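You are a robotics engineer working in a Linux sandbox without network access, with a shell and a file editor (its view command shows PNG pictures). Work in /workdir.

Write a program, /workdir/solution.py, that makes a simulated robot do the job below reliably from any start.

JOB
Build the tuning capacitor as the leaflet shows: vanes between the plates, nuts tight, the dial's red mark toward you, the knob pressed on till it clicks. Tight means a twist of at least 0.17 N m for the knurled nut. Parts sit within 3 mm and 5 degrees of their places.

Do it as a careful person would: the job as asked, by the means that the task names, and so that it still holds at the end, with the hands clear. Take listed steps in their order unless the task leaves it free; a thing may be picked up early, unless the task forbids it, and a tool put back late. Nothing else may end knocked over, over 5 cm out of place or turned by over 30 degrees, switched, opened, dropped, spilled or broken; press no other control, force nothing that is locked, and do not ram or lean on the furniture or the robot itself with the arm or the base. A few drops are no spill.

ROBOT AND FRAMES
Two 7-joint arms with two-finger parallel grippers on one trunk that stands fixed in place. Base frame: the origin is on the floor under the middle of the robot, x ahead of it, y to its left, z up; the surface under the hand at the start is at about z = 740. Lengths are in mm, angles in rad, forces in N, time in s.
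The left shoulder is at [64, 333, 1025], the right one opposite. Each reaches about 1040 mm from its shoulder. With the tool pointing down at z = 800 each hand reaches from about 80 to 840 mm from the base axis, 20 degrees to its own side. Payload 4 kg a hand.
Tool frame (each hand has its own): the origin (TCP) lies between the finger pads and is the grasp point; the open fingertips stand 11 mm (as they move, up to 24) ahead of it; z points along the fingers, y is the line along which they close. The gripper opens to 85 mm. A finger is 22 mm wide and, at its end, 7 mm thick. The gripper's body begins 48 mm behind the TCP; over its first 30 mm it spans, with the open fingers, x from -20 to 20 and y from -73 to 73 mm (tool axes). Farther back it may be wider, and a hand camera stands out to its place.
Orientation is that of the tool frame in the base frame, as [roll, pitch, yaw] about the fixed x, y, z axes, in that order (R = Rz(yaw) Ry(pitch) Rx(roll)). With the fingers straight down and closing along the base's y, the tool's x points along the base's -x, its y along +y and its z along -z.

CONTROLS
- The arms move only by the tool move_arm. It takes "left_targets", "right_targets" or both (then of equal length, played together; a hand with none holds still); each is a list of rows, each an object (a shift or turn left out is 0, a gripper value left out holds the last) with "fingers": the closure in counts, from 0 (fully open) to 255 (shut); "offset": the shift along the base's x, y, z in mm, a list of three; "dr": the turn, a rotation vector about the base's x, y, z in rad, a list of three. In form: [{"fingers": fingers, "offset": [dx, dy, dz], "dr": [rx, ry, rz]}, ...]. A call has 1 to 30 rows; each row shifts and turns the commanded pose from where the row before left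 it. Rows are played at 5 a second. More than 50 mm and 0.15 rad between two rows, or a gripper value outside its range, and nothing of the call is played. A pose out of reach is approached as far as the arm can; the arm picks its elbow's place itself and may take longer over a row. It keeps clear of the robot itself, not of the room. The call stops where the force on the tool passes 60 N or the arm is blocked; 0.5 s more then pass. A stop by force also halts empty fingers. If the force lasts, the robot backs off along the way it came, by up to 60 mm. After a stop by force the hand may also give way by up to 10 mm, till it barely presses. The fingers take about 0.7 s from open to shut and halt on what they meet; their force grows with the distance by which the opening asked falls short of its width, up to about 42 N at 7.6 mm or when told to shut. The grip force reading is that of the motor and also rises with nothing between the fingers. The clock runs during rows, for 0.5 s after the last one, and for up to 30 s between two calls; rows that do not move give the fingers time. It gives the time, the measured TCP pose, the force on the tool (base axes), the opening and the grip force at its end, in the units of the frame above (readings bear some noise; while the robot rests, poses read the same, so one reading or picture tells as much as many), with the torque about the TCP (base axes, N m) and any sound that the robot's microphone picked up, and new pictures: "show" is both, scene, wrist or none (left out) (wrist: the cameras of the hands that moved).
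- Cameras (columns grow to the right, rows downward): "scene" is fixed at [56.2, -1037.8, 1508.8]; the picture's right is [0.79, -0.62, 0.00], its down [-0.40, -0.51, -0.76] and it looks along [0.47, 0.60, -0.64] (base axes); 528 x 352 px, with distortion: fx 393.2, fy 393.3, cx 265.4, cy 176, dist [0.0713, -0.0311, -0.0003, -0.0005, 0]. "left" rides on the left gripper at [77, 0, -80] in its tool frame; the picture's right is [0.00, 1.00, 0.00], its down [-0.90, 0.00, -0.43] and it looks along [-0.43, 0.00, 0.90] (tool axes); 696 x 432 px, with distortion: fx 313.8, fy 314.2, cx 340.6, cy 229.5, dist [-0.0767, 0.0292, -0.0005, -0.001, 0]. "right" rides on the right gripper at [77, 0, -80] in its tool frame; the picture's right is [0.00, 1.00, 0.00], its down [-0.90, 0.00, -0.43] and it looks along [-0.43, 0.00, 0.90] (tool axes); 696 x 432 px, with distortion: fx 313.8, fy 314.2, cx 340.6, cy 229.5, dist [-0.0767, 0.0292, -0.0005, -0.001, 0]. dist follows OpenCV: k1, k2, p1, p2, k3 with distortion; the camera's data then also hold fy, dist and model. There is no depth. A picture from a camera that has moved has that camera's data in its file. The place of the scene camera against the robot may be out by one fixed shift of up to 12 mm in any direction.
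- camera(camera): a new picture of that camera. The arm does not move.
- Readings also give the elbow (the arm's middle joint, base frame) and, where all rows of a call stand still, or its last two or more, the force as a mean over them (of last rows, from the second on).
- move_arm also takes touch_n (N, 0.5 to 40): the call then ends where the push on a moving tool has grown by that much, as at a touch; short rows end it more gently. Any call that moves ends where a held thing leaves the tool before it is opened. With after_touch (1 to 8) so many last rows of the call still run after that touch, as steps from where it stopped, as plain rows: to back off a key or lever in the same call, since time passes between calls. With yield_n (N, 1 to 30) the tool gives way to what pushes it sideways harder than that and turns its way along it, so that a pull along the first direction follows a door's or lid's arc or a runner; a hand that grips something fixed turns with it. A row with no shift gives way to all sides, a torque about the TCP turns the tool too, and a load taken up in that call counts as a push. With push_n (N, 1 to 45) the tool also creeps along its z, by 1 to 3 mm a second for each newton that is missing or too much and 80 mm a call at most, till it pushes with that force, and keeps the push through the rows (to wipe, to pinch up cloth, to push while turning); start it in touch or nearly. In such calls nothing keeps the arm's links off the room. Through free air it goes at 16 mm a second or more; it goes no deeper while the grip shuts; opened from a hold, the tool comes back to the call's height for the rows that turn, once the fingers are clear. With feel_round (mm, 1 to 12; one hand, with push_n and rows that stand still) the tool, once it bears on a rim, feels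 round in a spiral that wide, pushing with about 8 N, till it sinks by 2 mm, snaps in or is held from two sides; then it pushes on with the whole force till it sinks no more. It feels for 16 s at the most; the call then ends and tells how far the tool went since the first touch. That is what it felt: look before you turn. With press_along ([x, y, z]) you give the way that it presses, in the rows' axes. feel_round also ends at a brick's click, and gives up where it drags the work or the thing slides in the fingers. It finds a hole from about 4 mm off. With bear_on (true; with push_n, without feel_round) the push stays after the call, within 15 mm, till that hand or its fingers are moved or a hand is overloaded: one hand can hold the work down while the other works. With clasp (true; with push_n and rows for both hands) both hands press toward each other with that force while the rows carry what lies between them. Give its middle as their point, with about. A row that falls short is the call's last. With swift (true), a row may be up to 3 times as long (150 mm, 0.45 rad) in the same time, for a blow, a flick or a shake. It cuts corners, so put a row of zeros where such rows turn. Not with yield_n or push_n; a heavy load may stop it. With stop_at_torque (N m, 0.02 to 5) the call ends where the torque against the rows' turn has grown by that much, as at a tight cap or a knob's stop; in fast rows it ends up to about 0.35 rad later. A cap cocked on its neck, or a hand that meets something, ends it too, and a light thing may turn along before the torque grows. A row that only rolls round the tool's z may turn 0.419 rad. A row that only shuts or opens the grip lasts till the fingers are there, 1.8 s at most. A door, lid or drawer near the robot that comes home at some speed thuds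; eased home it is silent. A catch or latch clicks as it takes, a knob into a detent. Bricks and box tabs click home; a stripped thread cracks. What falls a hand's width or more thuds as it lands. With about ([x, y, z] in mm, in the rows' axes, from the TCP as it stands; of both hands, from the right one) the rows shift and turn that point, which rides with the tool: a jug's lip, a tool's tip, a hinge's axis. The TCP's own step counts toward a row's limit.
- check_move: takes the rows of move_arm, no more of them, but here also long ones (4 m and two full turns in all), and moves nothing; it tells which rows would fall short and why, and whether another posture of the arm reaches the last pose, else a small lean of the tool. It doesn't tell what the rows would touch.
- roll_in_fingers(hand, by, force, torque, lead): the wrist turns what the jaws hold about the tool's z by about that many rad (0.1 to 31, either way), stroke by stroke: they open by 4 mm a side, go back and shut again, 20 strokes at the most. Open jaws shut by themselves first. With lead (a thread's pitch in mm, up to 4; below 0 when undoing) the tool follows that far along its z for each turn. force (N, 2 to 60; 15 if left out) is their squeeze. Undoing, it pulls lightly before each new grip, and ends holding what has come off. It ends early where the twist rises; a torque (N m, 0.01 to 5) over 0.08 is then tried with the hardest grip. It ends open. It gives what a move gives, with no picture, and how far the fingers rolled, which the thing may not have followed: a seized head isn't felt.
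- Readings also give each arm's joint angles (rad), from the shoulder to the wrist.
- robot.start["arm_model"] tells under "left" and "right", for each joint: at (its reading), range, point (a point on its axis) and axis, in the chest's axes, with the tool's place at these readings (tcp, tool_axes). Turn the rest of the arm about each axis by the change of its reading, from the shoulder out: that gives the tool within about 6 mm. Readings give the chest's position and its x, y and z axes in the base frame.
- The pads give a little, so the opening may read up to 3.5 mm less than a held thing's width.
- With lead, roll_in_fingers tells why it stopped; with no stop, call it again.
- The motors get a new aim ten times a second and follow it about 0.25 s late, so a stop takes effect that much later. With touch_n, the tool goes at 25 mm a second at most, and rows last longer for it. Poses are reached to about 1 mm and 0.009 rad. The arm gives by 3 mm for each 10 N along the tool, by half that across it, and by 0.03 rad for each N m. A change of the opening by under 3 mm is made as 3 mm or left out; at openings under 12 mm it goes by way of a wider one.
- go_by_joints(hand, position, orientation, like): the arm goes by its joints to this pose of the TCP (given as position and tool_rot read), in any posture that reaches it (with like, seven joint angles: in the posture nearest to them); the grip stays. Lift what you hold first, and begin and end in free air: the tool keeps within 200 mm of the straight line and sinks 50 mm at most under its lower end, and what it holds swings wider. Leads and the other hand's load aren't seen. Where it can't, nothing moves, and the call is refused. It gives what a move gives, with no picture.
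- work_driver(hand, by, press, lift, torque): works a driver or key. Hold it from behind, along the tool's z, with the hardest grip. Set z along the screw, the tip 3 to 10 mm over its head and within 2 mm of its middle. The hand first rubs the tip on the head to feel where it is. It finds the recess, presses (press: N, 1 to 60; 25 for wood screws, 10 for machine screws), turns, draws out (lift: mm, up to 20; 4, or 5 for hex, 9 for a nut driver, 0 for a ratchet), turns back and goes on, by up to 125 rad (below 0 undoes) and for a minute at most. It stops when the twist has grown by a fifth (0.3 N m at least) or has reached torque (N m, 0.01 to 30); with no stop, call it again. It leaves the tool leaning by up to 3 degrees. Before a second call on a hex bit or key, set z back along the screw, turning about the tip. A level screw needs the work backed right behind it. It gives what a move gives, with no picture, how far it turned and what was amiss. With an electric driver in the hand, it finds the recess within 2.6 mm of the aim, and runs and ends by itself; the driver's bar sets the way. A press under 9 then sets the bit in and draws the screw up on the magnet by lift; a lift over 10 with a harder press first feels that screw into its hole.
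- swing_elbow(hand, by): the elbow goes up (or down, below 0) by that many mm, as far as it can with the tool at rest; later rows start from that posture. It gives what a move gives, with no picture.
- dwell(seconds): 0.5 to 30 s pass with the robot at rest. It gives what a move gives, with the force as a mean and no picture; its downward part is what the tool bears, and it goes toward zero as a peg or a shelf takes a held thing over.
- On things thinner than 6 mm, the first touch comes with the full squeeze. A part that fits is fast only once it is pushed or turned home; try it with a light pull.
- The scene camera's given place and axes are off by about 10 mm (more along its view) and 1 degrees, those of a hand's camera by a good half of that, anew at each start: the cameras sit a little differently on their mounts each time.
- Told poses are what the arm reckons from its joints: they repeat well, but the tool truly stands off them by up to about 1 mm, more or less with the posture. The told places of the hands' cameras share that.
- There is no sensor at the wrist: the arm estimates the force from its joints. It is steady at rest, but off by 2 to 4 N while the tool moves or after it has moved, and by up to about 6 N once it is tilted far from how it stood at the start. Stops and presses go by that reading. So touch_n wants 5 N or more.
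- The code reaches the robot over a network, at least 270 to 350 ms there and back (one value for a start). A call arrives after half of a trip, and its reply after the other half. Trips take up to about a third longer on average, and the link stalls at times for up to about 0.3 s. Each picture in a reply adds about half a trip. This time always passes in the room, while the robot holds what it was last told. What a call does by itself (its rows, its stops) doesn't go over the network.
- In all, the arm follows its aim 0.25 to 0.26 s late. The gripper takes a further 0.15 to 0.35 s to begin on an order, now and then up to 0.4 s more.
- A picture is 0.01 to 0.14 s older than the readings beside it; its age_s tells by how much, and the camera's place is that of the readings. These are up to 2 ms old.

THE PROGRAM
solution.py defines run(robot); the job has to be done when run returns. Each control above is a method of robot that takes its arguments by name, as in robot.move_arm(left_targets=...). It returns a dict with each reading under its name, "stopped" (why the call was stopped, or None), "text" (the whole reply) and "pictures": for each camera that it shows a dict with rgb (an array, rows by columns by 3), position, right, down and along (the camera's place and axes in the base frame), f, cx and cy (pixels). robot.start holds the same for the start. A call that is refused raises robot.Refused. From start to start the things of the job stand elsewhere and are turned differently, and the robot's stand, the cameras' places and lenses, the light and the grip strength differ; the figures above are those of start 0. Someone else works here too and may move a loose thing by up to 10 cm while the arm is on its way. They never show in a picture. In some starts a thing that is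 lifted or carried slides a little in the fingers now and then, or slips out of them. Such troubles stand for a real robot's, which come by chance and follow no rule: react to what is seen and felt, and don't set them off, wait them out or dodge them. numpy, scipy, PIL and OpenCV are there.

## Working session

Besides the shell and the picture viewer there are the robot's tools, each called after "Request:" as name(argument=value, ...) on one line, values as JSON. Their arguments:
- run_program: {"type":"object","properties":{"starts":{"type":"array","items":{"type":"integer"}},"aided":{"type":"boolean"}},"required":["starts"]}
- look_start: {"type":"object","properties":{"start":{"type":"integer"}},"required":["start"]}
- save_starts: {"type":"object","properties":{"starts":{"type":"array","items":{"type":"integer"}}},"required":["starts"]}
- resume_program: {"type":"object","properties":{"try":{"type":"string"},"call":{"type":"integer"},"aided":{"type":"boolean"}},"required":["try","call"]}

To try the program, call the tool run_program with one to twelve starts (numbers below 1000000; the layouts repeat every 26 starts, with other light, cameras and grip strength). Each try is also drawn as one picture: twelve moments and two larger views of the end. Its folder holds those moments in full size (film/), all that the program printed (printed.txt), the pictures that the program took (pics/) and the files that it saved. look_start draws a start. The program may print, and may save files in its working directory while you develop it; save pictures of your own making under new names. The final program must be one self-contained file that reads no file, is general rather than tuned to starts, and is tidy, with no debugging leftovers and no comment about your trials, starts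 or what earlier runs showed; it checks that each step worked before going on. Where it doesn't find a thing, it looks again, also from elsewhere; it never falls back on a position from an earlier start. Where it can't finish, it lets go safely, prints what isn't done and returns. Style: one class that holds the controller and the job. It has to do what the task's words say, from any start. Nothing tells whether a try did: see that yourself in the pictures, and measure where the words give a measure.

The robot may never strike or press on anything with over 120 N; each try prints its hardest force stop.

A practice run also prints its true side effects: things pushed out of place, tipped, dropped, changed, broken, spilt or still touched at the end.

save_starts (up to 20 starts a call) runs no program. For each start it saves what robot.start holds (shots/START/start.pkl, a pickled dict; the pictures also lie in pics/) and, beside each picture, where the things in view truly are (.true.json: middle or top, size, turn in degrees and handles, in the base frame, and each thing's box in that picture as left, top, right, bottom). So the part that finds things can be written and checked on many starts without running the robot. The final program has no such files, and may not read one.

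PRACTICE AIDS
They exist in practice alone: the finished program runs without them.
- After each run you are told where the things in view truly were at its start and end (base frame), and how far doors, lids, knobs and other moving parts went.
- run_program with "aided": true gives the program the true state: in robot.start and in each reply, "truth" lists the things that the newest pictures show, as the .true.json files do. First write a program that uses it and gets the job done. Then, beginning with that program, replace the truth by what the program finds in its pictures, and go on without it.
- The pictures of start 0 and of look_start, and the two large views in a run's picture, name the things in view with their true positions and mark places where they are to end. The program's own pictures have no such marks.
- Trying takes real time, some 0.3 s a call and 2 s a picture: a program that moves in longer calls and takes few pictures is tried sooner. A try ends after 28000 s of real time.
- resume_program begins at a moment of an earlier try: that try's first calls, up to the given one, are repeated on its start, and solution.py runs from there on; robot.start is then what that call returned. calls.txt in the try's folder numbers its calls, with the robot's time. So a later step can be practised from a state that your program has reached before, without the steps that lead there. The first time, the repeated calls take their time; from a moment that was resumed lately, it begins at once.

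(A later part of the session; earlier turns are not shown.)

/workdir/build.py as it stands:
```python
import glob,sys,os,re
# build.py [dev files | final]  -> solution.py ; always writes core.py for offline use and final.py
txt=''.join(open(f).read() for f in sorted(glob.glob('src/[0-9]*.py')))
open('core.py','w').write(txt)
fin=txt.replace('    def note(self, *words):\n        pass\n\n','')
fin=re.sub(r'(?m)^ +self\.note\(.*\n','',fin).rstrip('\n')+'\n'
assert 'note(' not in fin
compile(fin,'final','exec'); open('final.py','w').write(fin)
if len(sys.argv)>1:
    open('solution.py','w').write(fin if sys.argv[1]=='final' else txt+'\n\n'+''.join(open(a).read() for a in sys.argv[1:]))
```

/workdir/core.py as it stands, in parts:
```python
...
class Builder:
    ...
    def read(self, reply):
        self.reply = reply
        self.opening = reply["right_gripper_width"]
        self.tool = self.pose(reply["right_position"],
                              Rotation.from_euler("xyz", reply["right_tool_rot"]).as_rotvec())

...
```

Request:
run_program(starts=[40,42,43,44,47])

```text
start 40: the program ran to its end; ended at 1394 s after 464 calls; force stops 0; side effects: none; picture: runs/042_start40/film.png
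truly, at the start (base frame, mm): stator plate middle [458.0, -348.0, 745.0], turned -101.0 degrees; rotor vane middle [471.0, -594.0, 745.0], turned -83.0 degrees; stator plate middle [491.0, -194.0, 745.0], turned -110.0 degrees; rotor vane middle [506.0, -716.0, 745.0], turned -97.0 degrees; stator plate middle [570.0, -341.0, 745.0], turned -63.0 degrees; rotor vane middle [686.0, -498.0, 745.0], turned -100.0 degrees; stator plate middle [598.0, -217.0, 745.0], turned -97.0 degrees; rotor vane middle [584.0, -660.0, 745.0], turned 19.0 degrees; stator plate middle [671.0, -352.0, 745.0], turned 173.0 degrees; rotor vane middle [580.0, -584.0, 745.0], turned 99.0 degrees; stator plate middle [673.0, -218.0, 745.0], turned -90.0 degrees; ceramic bridge middle [451.0, -493.0, 746.0], turned 40.0 degrees; tuning dial middle [659.0, -596.0, 745.0], turned 4.0 degrees; knurled nut middle [432.0, -682.0, 748.0], turned 72.0 degrees; knurled nut middle [565.0, -741.0, 748.0], turned 95.0 degrees; tuning knob middle [640.0, -750.0, 749.0], turned 108.0 degrees
truly, at the end (base frame, mm): stator plate middle [593.0, -470.0, 778.0], turned -90.0 degrees; rotor vane middle [583.0, -470.0, 790.0], turned -91.0 degrees; stator plate middle [593.0, -470.0, 805.0], turned -89.0 degrees; rotor vane middle [584.0, -470.0, 808.0], turned -91.0 degrees; stator plate middle [593.0, -470.0, 760.0], turned -90.0 degrees; rotor vane middle [584.0, -470.0, 772.0], turned -90.0 degrees; stator plate middle [593.0, -470.0, 787.0], turned -90.0 degrees; rotor vane middle [584.0, -470.0, 799.0], turned -90.0 degrees; stator plate middle [593.0, -470.0, 769.0], turned -90.0 degrees; rotor vane middle [584.0, -470.0, 781.0], turned -89.0 degrees; stator plate middle [593.0, -470.0, 796.0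], turned -90.0 degrees; ceramic bridge middle [585.0, -470.0, 815.0], turned -90.0 degrees; tuning dial middle [575.0, -470.0, 825.0], turned -89.0 degrees; knurled nut middle [593.0, -507.0, 829.0], turned 172.0 degrees; knurled nut middle [593.0, -433.0, 829.0], turned -110.0 degrees; tuning knob middle [575.0, -470.0, 840.0], turned -34.0 degrees
DONE 464

start 42: the program ran to its end; ended at 1494 s after 499 calls; force stops 0; side effects: none; picture: runs/042_start42/film.png
truly, at the start (base frame, mm): stator plate middle [513.0, -354.0, 745.0], turned -52.0 degrees; rotor vane middle [522.0, -550.0, 745.0], turned -108.0 degrees; stator plate middle [460.0, -238.0, 745.0], turned -82.0 degrees; rotor vane middle [500.0, -688.0, 745.0], turned -63.0 degrees; stator plate middle [645.0, -338.0, 745.0], turned -91.0 degrees; rotor vane middle [611.0, -590.0, 745.0], turned -64.0 degrees; stator plate middle [639.0, -206.0, 745.0], turned -112.0 degrees; rotor vane middle [565.0, -708.0, 745.0], turned -98.0 degrees; stator plate middle [732.0, -401.0, 745.0], turned -92.0 degrees; rotor vane middle [708.0, -595.0, 745.0], turned 148.0 degrees; stator plate middle [729.0, -201.0, 745.0], turned -91.0 degrees; ceramic bridge middle [499.0, -447.0, 746.0], turned -166.0 degrees; tuning dial middle [687.0, -687.0, 745.0], turned -1.0 degrees; knurled nut middle [437.0, -692.0, 748.0], turned -165.0 degrees; knurled nut middle [502.0, -621.0, 748.0], turned 89.0 degrees; tuning knob middle [698.0, -769.0, 749.0], turned 68.0 degrees
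truly, at the end (base frame, mm): stator plate middle [643.0, -470.0, 778.0], turned -90.0 degrees; rotor vane middle [634.0, -470.0, 781.0], turned -90.0 degrees; stator plate middle [643.0, -470.0, 796.0], turned -90.0 degrees; stator plate middle [643.0, -470.0, 769.0], turned -90.0 degrees; rotor vane middle [633.0, -470.0, 772.0], turned -90.0 degrees; stator plate middle [643.0, -470.0, 787.0], turned -90.0 degrees; rotor vane middle [634.0, -470.0, 799.0], turned -90.0 degrees; stator plate middle [643.0, -470.0, 760.0], turned -90.0 degrees; rotor vane middle [634.0, -470.0, 790.0], turned -90.0 degrees; stator plate middle [643.0, -470.0, 805.0], turned -90.0 degrees; ceramic bridge middle [635.0, -470.0, 815.0], turned -90.0 degrees; tuning dial middle [625.0, -470.0, 825.0], turned -90.0 degrees; knurled nut middle [643.0, -433.0, 829.0], turned 24.0 degrees; knurled nut middle [643.0, -507.0, 829.0], turned -180.0 degrees; tuning knob middle [625.0, -470.0, 840.0], turned -71.0 degrees; tuning capacitor leaflet middle [881.0, -464.0, 873.0], turned -86.0 degrees
DONE 499

start 43: the program ran to its end; ended at 1434 s after 506 calls; force stops 0; side effects: none; picture: runs/042_start43/film.png
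truly, at the start (base frame, mm): stator plate middle [420.0, -347.0, 745.0], turned 141.0 degrees; rotor vane middle [393.0, -462.0, 745.0], turned -71.0 degrees; stator plate middle [434.0, -235.0, 745.0], turned -65.0 degrees; rotor vane middle [483.0, -635.0, 745.0], turned -91.0 degrees; stator plate middle [551.0, -337.0, 745.0], turned -100.0 degrees; rotor vane middle [434.0, -540.0, 745.0], turned -61.0 degrees; stator plate middle [523.0, -189.0, 745.0], turned -94.0 degrees; rotor vane middle [543.0, -644.0, 745.0], turned -82.0 degrees; stator plate middle [645.0, -332.0, 745.0], turned -104.0 degrees; rotor vane middle [607.0, -601.0, 745.0], turned -86.0 degrees; stator plate middle [642.0, -216.0, 745.0], turned -75.0 degrees; ceramic bridge middle [635.0, -493.0, 746.0], turned 60.0 degrees; tuning dial middle [635.0, -688.0, 745.0], turned -13.0 degrees; knurled nut middle [377.0, -663.0, 748.0], turned -1.0 degrees; knurled nut middle [425.0, -705.0, 748.0], turned 89.0 degrees; tuning knob middle [487.0, -749.0, 749.0], turned 86.0 degrees
truly, at the end (base frame, mm): stator plate middle [543.0, -470.0, 769.0], turned -90.0 degrees; rotor vane middle [534.0, -470.0, 781.0], turned -91.0 degrees; stator plate middle [543.0, -470.0, 787.0], turned -90.0 degrees; rotor vane middle [534.0, -470.0, 799.0], turned -91.0 degrees; stator plate middle [543.0, -470.0, 760.0], turned -90.0 degrees; rotor vane middle [533.0, -470.0, 772.0], turned -90.0 degrees; stator plate middle [543.0, -470.0, 796.0], turned -90.0 degrees; rotor vane middle [533.0, -470.0, 808.0], turned -90.0 degrees; stator plate middle [543.0, -470.0, 778.0], turned -90.0 degrees; rotor vane middle [534.0, -470.0, 790.0], turned -90.0 degrees; stator plate middle [543.0, -470.0,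 805.0], turned -90.0 degrees; ceramic bridge middle [534.0, -470.0, 815.0], turned -90.0 degrees; tuning dial middle [525.0, -470.0, 825.0], turned -90.0 degrees; knurled nut middle [543.0, -507.0, 829.0], turned 110.0 degrees; knurled nut middle [543.0, -433.0, 829.0], turned -90.0 degrees; tuning knob middle [525.0, -470.0, 840.0], turned -54.0 degrees
DONE 506

start 44: the program ran to its end; ended at 1392 s after 477 calls; force stops 0; side effects: none; picture: runs/042_start44/film.png
truly, at the start (base frame, mm): stator plate middle [458.0, -431.0, 745.0], turned -95.0 degrees; rotor vane middle [478.0, -566.0, 745.0], turned -104.0 degrees; stator plate middle [419.0, -241.0, 745.0], turned -110.0 degrees; rotor vane middle [527.0, -660.0, 745.0], turned -114.0 degrees; stator plate middle [545.0, -326.0, 745.0], turned -82.0 degrees; rotor vane middle [550.0, -580.0, 745.0], turned -92.0 degrees; stator plate middle [595.0, -186.0, 745.0], turned -81.0 degrees; rotor vane middle [591.0, -684.0, 745.0], turned -90.0 degrees; stator plate middle [686.0, -331.0, 745.0], turned -100.0 degrees; rotor vane middle [678.0, -572.0, 745.0], turned -75.0 degrees; stator plate middle [678.0, -209.0, 745.0], turned -66.0 degrees; ceramic bridge middle [688.0, -447.0, 746.0], turned -46.0 degrees; tuning dial middle [707.0, -658.0, 745.0], turned 141.0 degrees; knurled nut middle [427.0, -661.0, 748.0], turned 75.0 degrees; knurled nut middle [518.0, -784.0, 748.0], turned 170.0 degrees; tuning knob middle [583.0, -753.0, 749.0], turned 59.0 degrees
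truly, at the end (base frame, mm): stator plate middle [593.0, -470.0, 760.0], turned -90.0 degrees; rotor vane middle [584.0, -469.0, 790.0], turned -90.0 degrees; stator plate middle [593.0, -470.0, 787.0], turned -90.0 degrees; stator plate middle [593.0, -469.0, 769.0], turned -90.0 degrees; rotor vane middle [584.0, -470.0, 772.0], turned -90.0 degrees; stator plate middle [594.0, -469.0, 805.0], turned -90.0 degrees; stator plate middle [593.0, -470.0, 778.0], turned -90.0 degrees; rotor vane middle [584.0, -470.0, 781.0], turned -90.0 degrees; stator plate middle [593.0, -470.0, 796.0], turned -89.0 degrees; ceramic bridge middle [585.0, -470.0, 815.0], turned -90.0 degrees; tuning dial middle [575.0, -470.0, 825.0], turned -91.0 degrees; knurled nut middle [593.0, -507.0, 829.0], turned 176.0 degrees; knurled nut middle [593.0, -433.0, 829.0], turned -18.0 degrees; tuning knob middle [575.0, -470.0, 840.0], turned -80.0 degrees; white resistor plug middle [509.0, 12.0, 765.0], turned -90.0 degrees; signal lamp middle [509.0, -42.0, 768.0], turned -90.0 degrees
DONE 477

start 47: the program ran to its end; ended at 1426 s after 492 calls; force stops 0; side effects: none; picture: runs/042_start47/film.png
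truly, at the start (base frame, mm): stator plate middle [493.0, -362.0, 745.0], turned -75.0 degrees; rotor vane middle [506.0, -584.0, 745.0], turned -90.0 degrees; stator plate middle [484.0, -243.0, 745.0], turned -77.0 degrees; rotor vane middle [539.0, -689.0, 745.0], turned -88.0 degrees; stator plate middle [587.0, -350.0, 745.0], turned -92.0 degrees; rotor vane middle [594.0, -603.0, 745.0], turned -11.0 degrees; stator plate middle [552.0, -192.0, 745.0], turned -94.0 degrees; rotor vane middle [592.0, -670.0, 745.0], turned -93.0 degrees; stator plate middle [685.0, -407.0, 745.0], turned -97.0 degrees; rotor vane middle [676.0, -523.0, 745.0], turned -63.0 degrees; stator plate middle [759.0, -220.0, 745.0], turned 76.0 degrees; ceramic bridge middle [492.0, -486.0, 746.0], turned 108.0 degrees; tuning dial middle [685.0, -677.0, 745.0], turned -10.0 degrees; knurled nut middle [464.0, -643.0, 748.0], turned 72.0 degrees; knurled nut middle [517.0, -785.0, 748.0], turned 98.0 degrees; tuning knob middle [667.0, -739.0, 749.0], turned -178.0 degrees
truly, at the end (base frame, mm): stator plate middle [593.0, -470.0, 778.0], turned -90.0 degrees; rotor vane middle [584.0, -470.0, 781.0], turned -90.0 degrees; stator plate middle [593.0, -470.0, 787.0], turned -90.0 degrees; rotor vane middle [583.0, -470.0, 808.0], turned -89.0 degrees; stator plate middle [593.0, -470.0, 760.0], turned -90.0 degrees; rotor vane middle [584.0, -470.0, 790.0], turned -90.0 degrees; stator plate middle [593.0, -470.0, 796.0], turned -90.0 degrees; rotor vane middle [583.0, -470.0, 799.0], turned -90.0 degrees; stator plate middle [593.0, -470.0, 769.0], turned -90.0 degrees; rotor vane middle [583.0, -470.0, 772.0], turned -90.0 degrees; stator plate middle [593.0, -470.0,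 805.0], turned -90.0 degrees; ceramic bridge middle [585.0, -470.0, 815.0], turned -90.0 degrees; tuning dial middle [575.0, -470.0, 825.0], turned -89.0 degrees; knurled nut middle [593.0, -507.0, 829.0], turned 173.0 degrees; knurled nut middle [593.0, -433.0, 829.0], turned -109.0 degrees; tuning knob middle [575.0, -470.0, 840.0], turned 32.0 degrees
DONE 492
```

```bash
cd /workdir && for s in 40 42 43 44 47; do echo == $s; python3 - <<E
import re
L=open('runs/042_start$s/log.txt').read().split('\n'); q=[]
for l in L:
    m=re.search(r'seated vane (\S+) \[(.*?)\]',l)
    if m: q.append((float(m[1]),m[2].split()[5]))
    if 'NEGATIVE' in l: print(l,'max q',max(q)[0]); q=[]
    elif re.search('DROP|SQUARE|REGRIP|PUT|LOST|NOT ON|FAILED|regripped',l): print(l[:90],q[-1:] ); q=[]
    elif '== step' in l: q=[]
E
done
```

```text
== 40
[53 t122] NEGATIVE True max q 0.21
[68 t155] DROP threaded []
[69 t157] LOST []
[76 t178] regripped 17.90 [-0.27 -0.29 -0.91 0.23 0.00 0.04] [(0.95, '0.94')]
[126 t289] DROP threaded []
[127 t291] LOST []
[134 t311] regripped 17.90 [0.49 -0.37 -0.06 -0.24 -0.17 -0.22] [(0.98, '-0.12')]
[135 t312] SQUARE -1.53 17.90 []
[176 t403] NEGATIVE True max q 0.25
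[190 t431] DROP above []
[191 t433] LOST []
[198 t452] regripped 17.90 [-0.64 -0.26 -0.57 0.18 -0.00 -0.09] [(0.93, '-0.30')]
[199 t453] SQUARE 1.26 17.90 []
[283 t626] NEGATIVE True max q 0.22
[446 t1362] DROP above []
[447 t1364] LOST []
[453 t1373] regripped 27.20 [-0.04 -0.14 0.03 -0.11 -0.11 -0.04] []
== 42
[57 t135] NEGATIVE True max q 0.18
[72 t167] DROP threaded []
[73 t169] LOST []
[80 t188] regripped 18.10 [-0.09 -0.35 -0.11 -0.18 0.23 0.35] [(0.99, '-0.17')]
[164 t363] NEGATIVE True max q 0.23
[178 t393] DROP above []
[179 t395] LOST []
[186 t414] regripped 18.10 [-0.27 0.07 -0.28 -0.41 -0.11 -0.18] [(1.0, '-0.40')]
[187 t415] SQUARE -1.28 18.10 []
[271 t586] NEGATIVE True max q 0.22
[286 t617] DROP threaded []
[287 t619] LOST []
[294 t637] regripped 18.10 [-0.16 -0.48 -0.42 0.06 -0.00 0.18] [(1.0, '-0.28')]
[295 t638] SQUARE 1.62 18.10 []
[354 t755] DROP above []
[355 t757] LOST []
[361 t768] regripped 40.70 [0.40 0.63 0.68 0.00 -0.34 0.21] []
== 43
[64 t145] NEGATIVE True max q 0.22
[79 t176] DROP threaded []
[80 t178] LOST []
[87 t197] regripped 17.90 [0.68 -0.24 -0.47 -0.01 -0.17 -0.15] [(0.95, '-0.85')]
[141 t309] SQUARE 1.24 17.90 []
[174 t375] NEGATIVE True max q 0.26
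[189 t406] DROP threaded []
[190 t408] LOST []
[197 t426] regripped 17.90 [-1.05 -0.83 -0.98 -0.17 0.40 0.12] [(0.86, '-0.53')]
[246 t518] DROP above []
[247 t520] LOST []
[254 t538] regripped 17.90 [0.32 -0.51 -0.75 0.00 0.11 -0.21] [(0.88, '-0.45')]
[276 t588] LOST []
[311 t664] NEGATIVE True max q 0.2
[459 t1340] DROP threaded []
[460 t1342] LOST []
[466 t1352] regripped 17.90 [-0.48 0.23 -0.51 -0.17 -0.11 -0.36] []
== 44
[55 t130] NEGATIVE True max q 0.2
[70 t162] DROP threaded []
[71 t164] LOST []
[78 t184] regripped 17.90 [-0.08 0.28 -0.09 -0.12 0.06 0.21] [(0.99, '-0.56')]
[162 t351] NEGATIVE True max q 0.23
[176 t380] DROP above []
[177 t381] LOST []
[184 t400] regripped 17.90 [0.35 -0.26 0.43 0.17 -0.11 -0.17] [(1.0, '0.20')]
[270 t574] NEGATIVE True max q 0.22
[285 t608] DROP threaded []
[286 t609] LOST []
[293 t627] regripped 17.90 [0.29 -0.35 0.21 -0.28 0.12 -0.32] [(0.98, '-0.40')]
[364 t762] DROP threaded []
[365 t764] LOST []
[371 t773] regripped 24.20 [0.39 -0.50 -0.62 -0.11 0.11 0.15] []
== 47
[65 t151] NEGATIVE True max q 0.22
[80 t183] DROP threaded []
[81 t185] LOST []
[88 t205] regripped 18.00 [-0.39 0.25 -1.58 0.29 0.00 0.13] [(0.98, '0.53')]
[172 t376] NEGATIVE True max q 0.26
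[229 t482] DROP above []
[230 t484] LOST []
[237 t501] regripped 17.70 [0.44 -0.12 -0.79 -0.11 0.00 -0.06] [(0.98, '0.29')]
[278 t590] NEGATIVE True max q 0.24
[292 t617] DROP above []
[293 t618] LOST []
[300 t636] regripped 18.40 [0.58 0.12 0.35 0.24 -0.17 0.03] [(0.98, '-0.14')]
[403 t1050] DROP above []
[404 t1052] LOST []
[410 t1061] regripped 23.50 [-0.26 0.07 -0.41 0.00 0.06 -0.10] []
```

```bash
cd /workdir && python3 build.py final && cp solution.py final_v2.py && md5sum solution.py && wc -l solution.py && awk 'length>120' solution.py; grep -n 'note\|pickle\|open(' solution.py; ls runs | sed 's/.*start//' | sort -n | uniq | tr '\n' ' '
```

```text
d60c58f39a82b438d46fd6ae35d4cfdc  solution.py
1317 solution.py
827:        """The part as it lies now, or None if it is gone.  Also notes the parts round it afresh."""
851:        """Grips a part, notes its pose in the tool frame and lifts it a little.  Tells whether it has it."""
0 1 2 3 4 5 6 7 8 9 10 11 12 13 15 16 17 19 21 26 27 28 29 30 31 32 33 34 35 36 37 38 39 40 41 42 43 44 45 46 47 48 49 50 51 1052 2053 3054 4055 5056 6057 7058 8059 9060 10061 11062 12063 
```

Request:
run_program(starts=[104,105,106,107,108,109,110,111,112,113,114,115])

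```text
start 104: the program ran to its end; ended at 1197 s after 424 calls; force stops 0; side effects: none; picture: runs/043_start104/film.png
truly, at the start (base frame, mm): stator plate middle [449.0, -380.0, 745.0], turned -79.0 degrees; rotor vane middle [428.0, -633.0, 745.0], turned -116.0 degrees; stator plate middle [352.0, -306.0, 745.0], turned -72.0 degrees; rotor vane middle [354.0, -602.0, 745.0], turned -122.0 degrees; stator plate middle [517.0, -376.0, 745.0], turned -92.0 degrees; rotor vane middle [542.0, -636.0, 745.0], turned -112.0 degrees; stator plate middle [494.0, -242.0, 745.0], turned -67.0 degrees; rotor vane middle [473.0, -718.0, 745.0], turned -86.0 degrees; stator plate middle [618.0, -406.0, 745.0], turned -80.0 degrees; rotor vane middle [620.0, -646.0, 745.0], turned -57.0 degrees; stator plate middle [614.0, -252.0, 745.0], turned -74.0 degrees; ceramic bridge middle [419.0, -497.0, 746.0], turned 80.0 degrees; tuning dial middle [606.0, -722.0, 745.0], turned 2.0 degrees; knurled nut middle [400.0, -718.0, 748.0], turned 102.0 degrees; knurled nut middle [533.0, -778.0, 748.0], turned 104.0 degrees; tuning knob middle [665.0, -781.0, 749.0], turned 20.0 degrees
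truly, at the end (base frame, mm): stator plate middle [543.0, -520.0, 778.0], turned -90.0 degrees; stator plate middle [543.0, -520.0, 787.0], turned -90.0 degrees; stator plate middle [543.0, -520.0, 760.0], turned -90.0 degrees; rotor vane middle [534.0, -520.0, 772.0], turned -90.0 degrees; stator plate middle [543.0, -520.0, 796.0], turned -90.0 degrees; stator plate middle [543.0, -520.0, 769.0], turned -90.0 degrees; rotor vane middle [534.0, -520.0, 790.0], turned -90.0 degrees; stator plate middle [543.0, -520.0, 805.0], turned -90.0 degrees; ceramic bridge middle [535.0, -520.0, 815.0], turned -90.0 degrees; tuning dial middle [525.0, -520.0, 825.0], turned -90.0 degrees; knurled nut middle [543.0, -557.0, 829.0], turned -149.0 degrees; knurled nut middle [543.0, -483.0, 829.0], turned -102.0 degrees; tuning knob middle [525.0, -520.0, 840.0], turned -121.0 degrees; tuning capacitor leaflet middle [811.0, -491.0, 873.0], turned -76.0 degrees; cube relay middle [571.0, -146.0, 773.0], turned -90.0 degrees; white resistor plug middle [459.0, -38.0, 765.0], turned -90.0 degrees
The capacitor is built.

start 105: the program ran to its end; ended at 1172 s after 421 calls; force stops 0; side effects: none; picture: runs/043_start105/film.png
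truly, at the start (base frame, mm): stator plate middle [365.0, -428.0, 745.0], turned -121.0 degrees; rotor vane middle [476.0, -631.0, 745.0], turned -99.0 degrees; stator plate middle [445.0, -341.0, 745.0], turned -91.0 degrees; rotor vane middle [444.0, -707.0, 745.0], turned -96.0 degrees; stator plate middle [505.0, -402.0, 745.0], turned -94.0 degrees; rotor vane middle [535.0, -632.0, 745.0], turned -85.0 degrees; stator plate middle [538.0, -274.0, 745.0], turned 105.0 degrees; rotor vane middle [536.0, -713.0, 745.0], turned -71.0 degrees; stator plate middle [582.0, -393.0, 745.0], turned -120.0 degrees; rotor vane middle [655.0, -511.0, 745.0], turned -58.0 degrees; stator plate middle [707.0, -281.0, 745.0], turned -73.0 degrees; ceramic bridge middle [397.0, -587.0, 746.0], turned 89.0 degrees; tuning dial middle [676.0, -696.0, 745.0], turned 6.0 degrees; knurled nut middle [400.0, -788.0, 748.0], turned -21.0 degrees; knurled nut middle [503.0, -838.0, 748.0], turned 115.0 degrees; tuning knob middle [566.0, -781.0, 749.0], turned 100.0 degrees
truly, at the end (base frame, mm): stator plate middle [543.0, -520.0, 778.0], turned -90.0 degrees; stator plate middle [543.0, -520.0, 787.0], turned -90.0 degrees; stator plate middle [543.0, -520.0, 760.0], turned -90.0 degrees; stator plate middle [543.0, -520.0, 796.0], turned -90.0 degrees; stator plate middle [543.0, -520.0, 769.0], turned -90.0 degrees; rotor vane middle [534.0, -520.0, 772.0], turned -90.0 degrees; stator plate middle [543.0, -520.0, 805.0], turned -90.0 degrees; ceramic bridge middle [535.0, -520.0, 815.0], turned -90.0 degrees; tuning dial middle [525.0, -520.0, 825.0], turned -90.0 degrees; knurled nut middle [543.0, -557.0, 829.0], turned 89.0 degrees; knurled nut middle [543.0, -483.0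, 829.0], turned -77.0 degrees; tuning knob middle [525.0, -520.0, 840.0], turned -40.0 degrees; tuning capacitor leaflet middle [830.0, -574.0, 873.0], turned -85.0 degrees; white resistor plug middle [459.0, -38.0, 765.0], turned -90.0 degrees; orange blade fuse middle [515.0, -38.0, 763.0], turned -90.0 degrees; signal lamp middle [459.0, -92.0, 768.0], turned -90.0 degrees
The capacitor is built.

start 106: the program ran to its end; ended at 1201 s after 413 calls; force stops 0; side effects: none; picture: runs/043_start106/film.png
truly, at the start (base frame, mm): stator plate middle [403.0, -384.0, 745.0], turned 89.0 degrees; rotor vane middle [401.0, -482.0, 745.0], turned -63.0 degrees; stator plate middle [460.0, -265.0, 745.0], turned -115.0 degrees; rotor vane middle [468.0, -606.0, 745.0], turned -84.0 degrees; stator plate middle [536.0, -328.0, 745.0], turned -83.0 degrees; rotor vane middle [539.0, -581.0, 745.0], turned -67.0 degrees; stator plate middle [537.0, -200.0, 745.0], turned -90.0 degrees; rotor vane middle [508.0, -684.0, 745.0], turned -114.0 degrees; stator plate middle [629.0, -351.0, 745.0], turned -75.0 degrees; rotor vane middle [611.0, -579.0, 745.0], turned -80.0 degrees; stator plate middle [739.0, -249.0, 745.0], turned -68.0 degrees; ceramic bridge middle [625.0, -484.0, 746.0], turned -76.0 degrees; tuning dial middle [575.0, -701.0, 745.0], turned -3.0 degrees; knurled nut middle [390.0, -741.0, 748.0], turned 24.0 degrees; knurled nut middle [409.0, -620.0, 748.0], turned 117.0 degrees; tuning knob middle [548.0, -759.0, 749.0], turned 80.0 degrees
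truly, at the end (base frame, mm): stator plate middle [543.0, -469.0, 769.0], turned -90.0 degrees; rotor vane middle [534.0, -470.0, 781.0], turned -90.0 degrees; stator plate middle [543.0, -469.0, 787.0], turned -90.0 degrees; rotor vane middle [534.0, -470.0, 799.0], turned -90.0 degrees; stator plate middle [543.0, -470.0, 760.0], turned -90.0 degrees; rotor vane middle [534.0, -470.0, 772.0], turned -90.0 degrees; stator plate middle [543.0, -470.0, 796.0], turned -90.0 degrees; stator plate middle [543.0, -470.0, 778.0], turned -90.0 degrees; rotor vane middle [534.0, -470.0, 790.0], turned -90.0 degrees; stator plate middle [543.0, -470.0, 805.0], turned -90.0 degrees; ceramic bridge middle [534.0, -470.0, 815.0], turned -90.0 degrees; tuning dial middle [525.0, -470.0, 825.0], turned -90.0 degrees; knurled nut middle [543.0, -433.0, 829.0], turned -147.0 degrees; knurled nut middle [543.0, -507.0, 829.0], turned -143.0 degrees; tuning knob middle [525.0, -470.0, 840.0], turned -59.0 degrees; tuning capacitor leaflet middle [776.0, -557.0, 873.0], turned -91.0 degrees
The capacitor is built.

start 107: the program ran to its end; ended at 1455 s after 470 calls; force stops 0; side effects: none; picture: runs/043_start107/film.png
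truly, at the start (base frame, mm): stator plate middle [532.0, -321.0, 745.0], turned -89.0 degrees; rotor vane middle [434.0, -567.0, 745.0], turned -69.0 degrees; stator plate middle [393.0, -261.0, 745.0], turned -106.0 degrees; rotor vane middle [522.0, -634.0, 745.0], turned -86.0 degrees; stator plate middle [597.0, -328.0, 745.0], turned -93.0 degrees; rotor vane middle [689.0, -447.0, 745.0], turned -51.0 degrees; stator plate middle [521.0, -201.0, 745.0], turned -86.0 degrees; rotor vane middle [592.0, -676.0, 745.0], turned -90.0 degrees; stator plate middle [686.0, -338.0, 745.0], turned -72.0 degrees; rotor vane middle [645.0, -593.0, 745.0], turned -102.0 degrees; stator plate middle [690.0, -222.0, 745.0], turned -87.0 degrees; ceramic bridge middle [439.0, -390.0, 746.0], turned 104.0 degrees; tuning dial middle [724.0, -684.0, 745.0], turned -8.0 degrees; knurled nut middle [448.0, -634.0, 748.0], turned 63.0 degrees; knurled nut middle [479.0, -776.0, 748.0], turned 67.0 degrees; tuning knob middle [559.0, -777.0, 749.0], turned 65.0 degrees
truly, at the end (base frame, mm): stator plate middle [593.0, -470.0, 769.0], turned -90.0 degrees; stator plate middle [593.0, -470.0, 805.0], turned -90.0 degrees; stator plate middle [593.0, -470.0, 760.0], turned -90.0 degrees; rotor vane middle [584.0, -470.0, 772.0], turned -90.0 degrees; stator plate middle [593.0, -470.0, 796.0], turned -90.0 degrees; stator plate middle [593.0, -470.0, 778.0], turned -90.0 degrees; rotor vane middle [583.0, -470.0, 781.0], turned -90.0 degrees; stator plate middle [593.0, -470.0, 787.0], turned -91.0 degrees; ceramic bridge middle [584.0, -470.0, 815.0], turned -90.0 degrees; tuning dial middle [575.0, -470.0, 825.0], turned -90.0 degrees; knurled nut middle [593.0, -433.0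, 829.0], turned -77.0 degrees; knurled nut middle [593.0, -507.0, 829.0], turned 177.0 degrees; tuning knob middle [575.0, -470.0, 840.0], turned -75.0 degrees; tuning capacitor leaflet middle [873.0, -380.0, 873.0], turned -101.0 degrees; white resistor plug middle [509.0, 12.0, 765.0], turned -90.0 degrees; orange blade fuse middle [565.0, 12.0, 763.0], turned -90.0 degrees
The capacitor is built.

start 108: the program ran to its end; ended at 1216 s after 431 calls; force stops 0; side effects: none; picture: runs/043_start108/film.png
truly, at the start (base frame, mm): stator plate middle [505.0, -357.0, 745.0], turned -96.0 degrees; rotor vane middle [502.0, -568.0, 745.0], turned -111.0 degrees; stator plate middle [407.0, -304.0, 745.0], turned -125.0 degrees; rotor vane middle [391.0, -579.0, 745.0], turned -130.0 degrees; stator plate middle [573.0, -334.0, 745.0], turned -102.0 degrees; rotor vane middle [688.0, -474.0, 745.0], turned -97.0 degrees; stator plate middle [516.0, -194.0, 745.0], turned -107.0 degrees; rotor vane middle [577.0, -656.0, 745.0], turned -110.0 degrees; stator plate middle [672.0, -355.0, 745.0], turned 107.0 degrees; rotor vane middle [635.0, -571.0, 745.0], turned 69.0 degrees; stator plate middle [655.0, -207.0, 745.0], turned -59.0 degrees; ceramic bridge middle [411.0, -430.0, 746.0], turned 125.0 degrees; tuning dial middle [708.0, -583.0, 745.0], turned -27.0 degrees; knurled nut middle [529.0, -787.0, 748.0], turned 111.0 degrees; knurled nut middle [683.0, -763.0, 748.0], turned 82.0 degrees; tuning knob middle [771.0, -690.0, 749.0], turned 84.0 degrees
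truly, at the end (base frame, mm): stator plate middle [593.0, -470.0, 805.0], turned -90.0 degrees; rotor vane middle [584.0, -470.0, 781.0], turned -90.0 degrees; stator plate middle [593.0, -470.0, 778.0], turned -90.0 degrees; stator plate middle [593.0, -470.0, 760.0], turned -90.0 degrees; rotor vane middle [583.0, -470.0, 772.0], turned -90.0 degrees; stator plate middle [593.0, -470.0, 796.0], turned -90.0 degrees; stator plate middle [593.0, -470.0, 769.0], turned -90.0 degrees; rotor vane middle [584.0, -470.0, 790.0], turned -91.0 degrees; stator plate middle [593.0, -470.0, 787.0], turned -90.0 degrees; ceramic bridge middle [584.0, -470.0, 815.0], turned -90.0 degrees; tuning dial middle [575.0, -470.0, 825.0], turned -89.0 degrees; knurled nut middle [593.0, -433.0, 829.0], turned -101.0 degrees; knurled nut middle [593.0, -507.0, 829.0], turned 174.0 degrees; tuning knob middle [575.0, -470.0, 840.0], turned -66.0 degrees; tuning capacitor leaflet middle [872.0, -420.0, 873.0], turned -95.0 degrees; white resistor plug middle [509.0, 12.0, 765.0], turned -90.0 degrees
The capacitor is built.

start 109: the program ran to its end; ended at 1286 s after 419 calls; force stops 0; side effects: none; picture: runs/043_start109/film.png
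truly, at the start (base frame, mm): stator plate middle [444.0, -360.0, 745.0], turned -68.0 degrees; rotor vane middle [460.0, -598.0, 745.0], turned -66.0 degrees; stator plate middle [451.0, -222.0, 745.0], turned -87.0 degrees; rotor vane middle [530.0, -662.0, 745.0], turned -90.0 degrees; stator plate middle [592.0, -333.0, 745.0], turned -86.0 degrees; rotor vane middle [567.0, -583.0, 745.0], turned -59.0 degrees; stator plate middle [546.0, -187.0, 745.0], turned -82.0 degrees; rotor vane middle [599.0, -685.0, 745.0], turned -93.0 degrees; stator plate middle [707.0, -412.0, 745.0], turned -92.0 degrees; rotor vane middle [694.0, -593.0, 745.0], turned 172.0 degrees; stator plate middle [613.0, -204.0, 745.0], turned -103.0 degrees; ceramic bridge middle [403.0, -488.0, 746.0], turned 25.0 degrees; tuning dial middle [674.0, -674.0, 745.0], turned -25.0 degrees; knurled nut middle [425.0, -759.0, 748.0], turned 127.0 degrees; knurled nut middle [524.0, -773.0, 748.0], turned 73.0 degrees; tuning knob middle [654.0, -741.0, 749.0], turned 77.0 degrees
truly, at the end (base frame, mm): stator plate middle [593.0, -469.0, 778.0], turned -90.0 degrees; rotor vane middle [584.0, -470.0, 790.0], turned -90.0 degrees; stator plate middle [593.0, -470.0, 796.0], turned -90.0 degrees; rotor vane middle [584.0, -469.0, 799.0], turned -90.0 degrees; stator plate middle [593.0, -470.0, 760.0], turned -90.0 degrees; rotor vane middle [584.0, -470.0, 772.0], turned -90.0 degrees; stator plate middle [593.0, -470.0, 805.0], turned -90.0 degrees; stator plate middle [593.0, -470.0, 769.0], turned -90.0 degrees; rotor vane middle [584.0, -470.0, 781.0], turned -90.0 degrees; stator plate middle [593.0, -470.0, 787.0], turned -89.0 degrees; ceramic bridge middle [585.0, -470.0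, 815.0], turned -90.0 degrees; tuning dial middle [575.0, -470.0, 825.0], turned -89.0 degrees; knurled nut middle [593.0, -433.0, 829.0], turned -69.0 degrees; knurled nut middle [593.0, -507.0, 829.0], turned 174.0 degrees; tuning knob middle [575.0, -470.0, 840.0], turned -76.0 degrees; white resistor plug middle [509.0, 12.0, 765.0], turned -90.0 degrees
The capacitor is built.

start 110: the program ran to its end; ended at 1214 s after 408 calls; force stops 0; side effects: none; picture: runs/043_start110/film.png
truly, at the start (base frame, mm): stator plate middle [451.0, -333.0, 745.0], turned -58.0 degrees; rotor vane middle [434.0, -467.0, 745.0], turned -88.0 degrees; stator plate middle [484.0, -191.0, 745.0], turned -120.0 degrees; rotor vane middle [521.0, -703.0, 745.0], turned -108.0 degrees; stator plate middle [568.0, -344.0, 745.0], turned -78.0 degrees; rotor vane middle [497.0, -568.0, 745.0], turned -84.0 degrees; stator plate middle [584.0, -190.0, 745.0], turned -66.0 degrees; rotor vane middle [588.0, -681.0, 745.0], turned 1.0 degrees; stator plate middle [655.0, -327.0, 745.0], turned -89.0 degrees; rotor vane middle [639.0, -582.0, 745.0], turned -71.0 degrees; stator plate middle [689.0, -189.0, 745.0], turned -63.0 degrees; ceramic bridge middle [678.0, -432.0, 746.0], turned -14.0 degrees; tuning dial middle [666.0, -698.0, 745.0], turned 12.0 degrees; knurled nut middle [434.0, -740.0, 748.0], turned 117.0 degrees; knurled nut middle [539.0, -787.0, 748.0], turned 100.0 degrees; tuning knob middle [646.0, -766.0, 749.0], turned 80.0 degrees
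truly, at the end (base frame, mm): stator plate middle [593.0, -470.0, 778.0], turned -90.0 degrees; rotor vane middle [584.0, -470.0, 790.0], turned -90.0 degrees; stator plate middle [593.0, -470.0, 796.0], turned -90.0 degrees; stator plate middle [593.0, -470.0, 760.0], turned -90.0 degrees; rotor vane middle [584.0, -470.0, 781.0], turned -90.0 degrees; stator plate middle [593.0, -470.0, 787.0], turned -90.0 degrees; rotor vane middle [584.0, -470.0, 799.0], turned -90.0 degrees; stator plate middle [593.0, -470.0, 769.0], turned -90.0 degrees; rotor vane middle [584.0, -470.0, 772.0], turned -91.0 degrees; stator plate middle [593.0, -470.0, 805.0], turned -90.0 degrees; ceramic bridge middle [585.0, -470.0, 815.0], turned -90.0 degrees; tuning dial middle [575.0, -470.0, 825.0], turned -90.0 degrees; knurled nut middle [593.0, -507.0, 829.0], turned -132.0 degrees; knurled nut middle [593.0, -433.0, 829.0], turned -107.0 degrees; tuning knob middle [575.0, -470.0, 840.0], turned 30.0 degrees; tuning capacitor leaflet middle [872.0, -512.0, 873.0], turned -97.0 degrees
The capacitor is built.

start 111: the program ran to its end; ended at 1330 s after 412 calls; force stops 0; side effects: none; picture: runs/043_start111/film.png
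truly, at the start (base frame, mm): stator plate middle [477.0, -418.0, 745.0], turned -107.0 degrees; rotor vane middle [448.0, -585.0, 745.0], turned -81.0 degrees; stator plate middle [522.0, -196.0, 745.0], turned -82.0 degrees; rotor vane middle [523.0, -647.0, 745.0], turned -96.0 degrees; stator plate middle [565.0, -327.0, 745.0], turned -107.0 degrees; rotor vane middle [589.0, -599.0, 745.0], turned -90.0 degrees; stator plate middle [592.0, -207.0, 745.0], turned -91.0 degrees; rotor vane middle [578.0, -707.0, 745.0], turned -88.0 degrees; stator plate middle [657.0, -330.0, 745.0], turned 5.0 degrees; rotor vane middle [701.0, -580.0, 745.0], turned -95.0 degrees; stator plate middle [661.0, -228.0, 745.0], turned -72.0 degrees; ceramic bridge middle [707.0, -485.0, 746.0], turned -85.0 degrees; tuning dial middle [695.0, -666.0, 745.0], turned 24.0 degrees; knurled nut middle [388.0, -659.0, 748.0], turned 112.0 degrees; knurled nut middle [503.0, -735.0, 748.0], turned 67.0 degrees; tuning knob middle [671.0, -729.0, 749.0], turned 85.0 degrees
truly, at the end (base frame, mm): stator plate middle [593.0, -470.0, 760.0], turned -90.0 degrees; rotor vane middle [584.0, -470.0, 790.0], turned -90.0 degrees; stator plate middle [593.0, -470.0, 805.0], turned -90.0 degrees; rotor vane middle [584.0, -470.0, 799.0], turned -90.0 degrees; stator plate middle [593.0, -470.0, 769.0], turned -90.0 degrees; rotor vane middle [584.0, -470.0, 772.0], turned -90.0 degrees; stator plate middle [593.0, -470.0, 796.0], turned -90.0 degrees; rotor vane middle [584.0, -470.0, 808.0], turned -90.0 degrees; stator plate middle [593.0, -470.0, 778.0], turned -90.0 degrees; rotor vane middle [584.0, -470.0, 781.0], turned -90.0 degrees; stator plate middle [593.0, -470.0, 787.0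], turned -90.0 degrees; ceramic bridge middle [584.0, -470.0, 815.0], turned -90.0 degrees; tuning dial middle [575.0, -470.0, 825.0], turned -89.0 degrees; knurled nut middle [593.0, -507.0, 829.0], turned -149.0 degrees; knurled nut middle [593.0, -433.0, 829.0], turned -133.0 degrees; tuning knob middle [575.0, -470.0, 840.0], turned 25.0 degrees
The capacitor is built.

start 112: the program ran to its end; ended at 1254 s after 431 calls; force stops 0; side effects: none; picture: runs/043_start112/film.png
truly, at the start (base frame, mm): stator plate middle [516.0, -389.0, 745.0], turned -79.0 degrees; rotor vane middle [495.0, -607.0, 745.0], turned -105.0 degrees; stator plate middle [495.0, -271.0, 745.0], turned -84.0 degrees; rotor vane middle [456.0, -734.0, 745.0], turned -117.0 degrees; stator plate middle [603.0, -398.0, 745.0], turned -91.0 degrees; rotor vane middle [578.0, -624.0, 745.0], turned -78.0 degrees; stator plate middle [569.0, -266.0, 745.0], turned -86.0 degrees; rotor vane middle [543.0, -733.0, 745.0], turned -64.0 degrees; stator plate middle [694.0, -438.0, 745.0], turned -68.0 degrees; rotor vane middle [690.0, -545.0, 745.0], turned -81.0 degrees; stator plate middle [711.0, -272.0, 745.0], turned 77.0 degrees; ceramic bridge middle [458.0, -509.0, 746.0], turned -115.0 degrees; tuning dial middle [678.0, -693.0, 745.0], turned 135.0 degrees; knurled nut middle [509.0, -817.0, 748.0], turned 65.0 degrees; knurled nut middle [704.0, -799.0, 748.0], turned 102.0 degrees; tuning knob middle [606.0, -747.0, 749.0], turned 104.0 degrees
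truly, at the end (base frame, mm): stator plate middle [593.0, -520.0, 769.0], turned -90.0 degrees; rotor vane middle [584.0, -520.0, 790.0], turned -90.0 degrees; stator plate middle [593.0, -519.0, 796.0], turned -90.0 degrees; stator plate middle [593.0, -520.0, 760.0], turned -90.0 degrees; rotor vane middle [584.0, -520.0, 772.0], turned -91.0 degrees; stator plate middle [593.0, -519.0, 787.0], turned -90.0 degrees; rotor vane middle [584.0, -520.0, 799.0], turned -90.0 degrees; stator plate middle [593.0, -520.0, 778.0], turned -90.0 degrees; rotor vane middle [584.0, -520.0, 781.0], turned -90.0 degrees; stator plate middle [593.0, -520.0, 805.0], turned -90.0 degrees; ceramic bridge middle [584.0, -520.0, 815.0], turned -90.0 degrees; tuning dial middle [576.0, -520.0, 825.0], turned -92.0 degrees; knurled nut middle [593.0, -557.0, 829.0], turned 176.0 degrees; knurled nut middle [593.0, -483.0, 829.0], turned -82.0 degrees; tuning knob middle [575.0, -520.0, 840.0], turned -36.0 degrees; tuning capacitor leaflet middle [864.0, -645.0, 873.0], turned -83.0 degrees
The capacitor is built.

start 113: the program ran to its end; ended at 1263 s after 450 calls; force stops 0; side effects: none; picture: runs/043_start113/film.png
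truly, at the start (base frame, mm): stator plate middle [416.0, -430.0, 745.0], turned -106.0 degrees; rotor vane middle [418.0, -537.0, 745.0], turned -73.0 degrees; stator plate middle [443.0, -281.0, 745.0], turned -118.0 degrees; rotor vane middle [483.0, -657.0, 745.0], turned -78.0 degrees; stator plate middle [596.0, -334.0, 745.0], turned -102.0 degrees; rotor vane middle [572.0, -576.0, 745.0], turned -92.0 degrees; stator plate middle [592.0, -204.0, 745.0], turned -77.0 degrees; rotor vane middle [598.0, -651.0, 745.0], turned -94.0 degrees; stator plate middle [685.0, -328.0, 745.0], turned -72.0 degrees; rotor vane middle [682.0, -557.0, 745.0], turned -84.0 degrees; stator plate middle [709.0, -205.0, 745.0], turned -104.0 degrees; ceramic bridge middle [714.0, -457.0, 746.0], turned -85.0 degrees; tuning dial middle [691.0, -676.0, 745.0], turned -6.0 degrees; knurled nut middle [384.0, -705.0, 748.0], turned 72.0 degrees; knurled nut middle [524.0, -742.0, 748.0], turned 95.0 degrees; tuning knob middle [667.0, -744.0, 749.0], turned 32.0 degrees
truly, at the end (base frame, mm): stator plate middle [593.0, -469.0, 769.0], turned -90.0 degrees; rotor vane middle [584.0, -470.0, 790.0], turned -90.0 degrees; stator plate middle [593.0, -469.0, 787.0], turned -90.0 degrees; stator plate middle [593.0, -470.0, 760.0], turned -91.0 degrees; rotor vane middle [584.0, -470.0, 772.0], turned -90.0 degrees; stator plate middle [593.0, -470.0, 796.0], turned -90.0 degrees; rotor vane middle [584.0, -470.0, 799.0], turned -90.0 degrees; stator plate middle [593.0, -470.0, 778.0], turned -90.0 degrees; rotor vane middle [584.0, -470.0, 781.0], turned -90.0 degrees; stator plate middle [593.0, -470.0, 805.0], turned -90.0 degrees; ceramic bridge middle [584.0, -470.0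, 815.0], turned -90.0 degrees; tuning dial middle [576.0, -470.0, 825.0], turned -91.0 degrees; knurled nut middle [593.0, -433.0, 829.0], turned -101.0 degrees; knurled nut middle [593.0, -507.0, 829.0], turned -165.0 degrees; tuning knob middle [575.0, -470.0, 840.0], turned -109.0 degrees; tuning capacitor leaflet middle [875.0, -472.0, 873.0], turned -84.0 degrees
The capacitor is built.

start 114: the program ran to its end; ended at 1192 s after 408 calls; force stops 0; side effects: none; picture: runs/043_start114/film.png
truly, at the start (base frame, mm): stator plate middle [524.0, -351.0, 745.0], turned -89.0 degrees; rotor vane middle [448.0, -548.0, 745.0], turned -74.0 degrees; stator plate middle [521.0, -239.0, 745.0], turned -95.0 degrees; rotor vane middle [521.0, -706.0, 745.0], turned -93.0 degrees; stator plate middle [586.0, -343.0, 745.0], turned -85.0 degrees; rotor vane middle [576.0, -591.0, 745.0], turned -54.0 degrees; stator plate middle [596.0, -205.0, 745.0], turned -78.0 degrees; rotor vane middle [599.0, -682.0, 745.0], turned 23.0 degrees; stator plate middle [679.0, -369.0, 745.0], turned -93.0 degrees; rotor vane middle [654.0, -585.0, 745.0], turned -85.0 degrees; stator plate middle [703.0, -241.0, 745.0], turned -61.0 degrees; ceramic bridge middle [449.0, -426.0, 746.0], turned -104.0 degrees; tuning dial middle [677.0, -653.0, 745.0], turned -90.0 degrees; knurled nut middle [423.0, -705.0, 748.0], turned 62.0 degrees; knurled nut middle [566.0, -769.0, 748.0], turned -58.0 degrees; tuning knob middle [677.0, -752.0, 749.0], turned 87.0 degrees
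truly, at the end (base frame, mm): stator plate middle [593.0, -470.0, 769.0], turned -90.0 degrees; rotor vane middle [583.0, -470.0, 790.0], turned -90.0 degrees; stator plate middle [593.0, -470.0, 787.0], turned -90.0 degrees; stator plate middle [593.0, -470.0, 760.0], turned -90.0 degrees; rotor vane middle [584.0, -470.0, 772.0], turned -90.0 degrees; stator plate middle [593.0, -470.0, 805.0], turned -90.0 degrees; rotor vane middle [584.0, -470.0, 799.0], turned -90.0 degrees; stator plate middle [593.0, -470.0, 778.0], turned -90.0 degrees; rotor vane middle [584.0, -470.0, 781.0], turned -91.0 degrees; stator plate middle [593.0, -470.0, 796.0], turned -90.0 degrees; ceramic bridge middle [584.0, -470.0, 815.0], turned -90.0 degrees; tuning dial middle [575.0, -470.0, 825.0], turned -90.0 degrees; knurled nut middle [593.0, -507.0, 829.0], turned 173.0 degrees; knurled nut middle [593.0, -433.0, 829.0], turned 123.0 degrees; tuning knob middle [575.0, -470.0, 840.0], turned -54.0 degrees; tuning capacitor leaflet middle [828.0, -544.0, 873.0], turned -88.0 degrees
The capacitor is built.

start 115: the program ran to its end; ended at 1171 s after 415 calls; force stops 0; side effects: none; picture: runs/043_start115/film.png
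truly, at the start (base frame, mm): stator plate middle [511.0, -336.0, 745.0], turned -103.0 degrees; rotor vane middle [473.0, -501.0, 745.0], turned -108.0 degrees; stator plate middle [440.0, -219.0, 745.0], turned -127.0 degrees; rotor vane middle [406.0, -625.0, 745.0], turned -74.0 degrees; stator plate middle [592.0, -342.0, 745.0], turned -89.0 degrees; rotor vane middle [533.0, -608.0, 745.0], turned -76.0 degrees; stator plate middle [546.0, -191.0, 745.0], turned -68.0 degrees; rotor vane middle [517.0, -689.0, 745.0], turned -73.0 degrees; stator plate middle [672.0, -368.0, 745.0], turned 137.0 degrees; rotor vane middle [704.0, -516.0, 745.0], turned -93.0 degrees; stator plate middle [630.0, -204.0, 745.0], turned -109.0 degrees; ceramic bridge middle [421.0, -350.0, 746.0], turned -116.0 degrees; tuning dial middle [588.0, -691.0, 745.0], turned -65.0 degrees; knurled nut middle [450.0, -745.0, 748.0], turned -175.0 degrees; knurled nut middle [507.0, -782.0, 748.0], turned 109.0 degrees; tuning knob middle [593.0, -627.0, 749.0], turned 81.0 degrees
truly, at the end (base frame, mm): stator plate middle [593.0, -470.0, 778.0], turned -90.0 degrees; rotor vane middle [584.0, -470.0, 772.0], turned -90.0 degrees; stator plate middle [593.0, -469.0, 805.0], turned -90.0 degrees; stator plate middle [593.0, -470.0, 760.0], turned -90.0 degrees; rotor vane middle [584.0, -469.0, 790.0], turned -90.0 degrees; stator plate middle [593.0, -469.0, 796.0], turned -90.0 degrees; rotor vane middle [584.0, -469.0, 799.0], turned -90.0 degrees; stator plate middle [593.0, -470.0, 769.0], turned -90.0 degrees; rotor vane middle [584.0, -470.0, 781.0], turned -90.0 degrees; stator plate middle [593.0, -470.0, 787.0], turned -90.0 degrees; ceramic bridge middle [584.0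, -470.0, 815.0], turned -90.0 degrees; tuning dial middle [575.0, -469.0, 825.0], turned -91.0 degrees; knurled nut middle [593.0, -507.0, 829.0], turned -66.0 degrees; knurled nut middle [593.0, -433.0, 829.0], turned -85.0 degrees; tuning knob middle [575.0, -470.0, 840.0], turned -69.0 degrees; tuning capacitor leaflet middle [851.0, -535.0, 873.0], turned -94.0 degrees
The capacitor is built.
```

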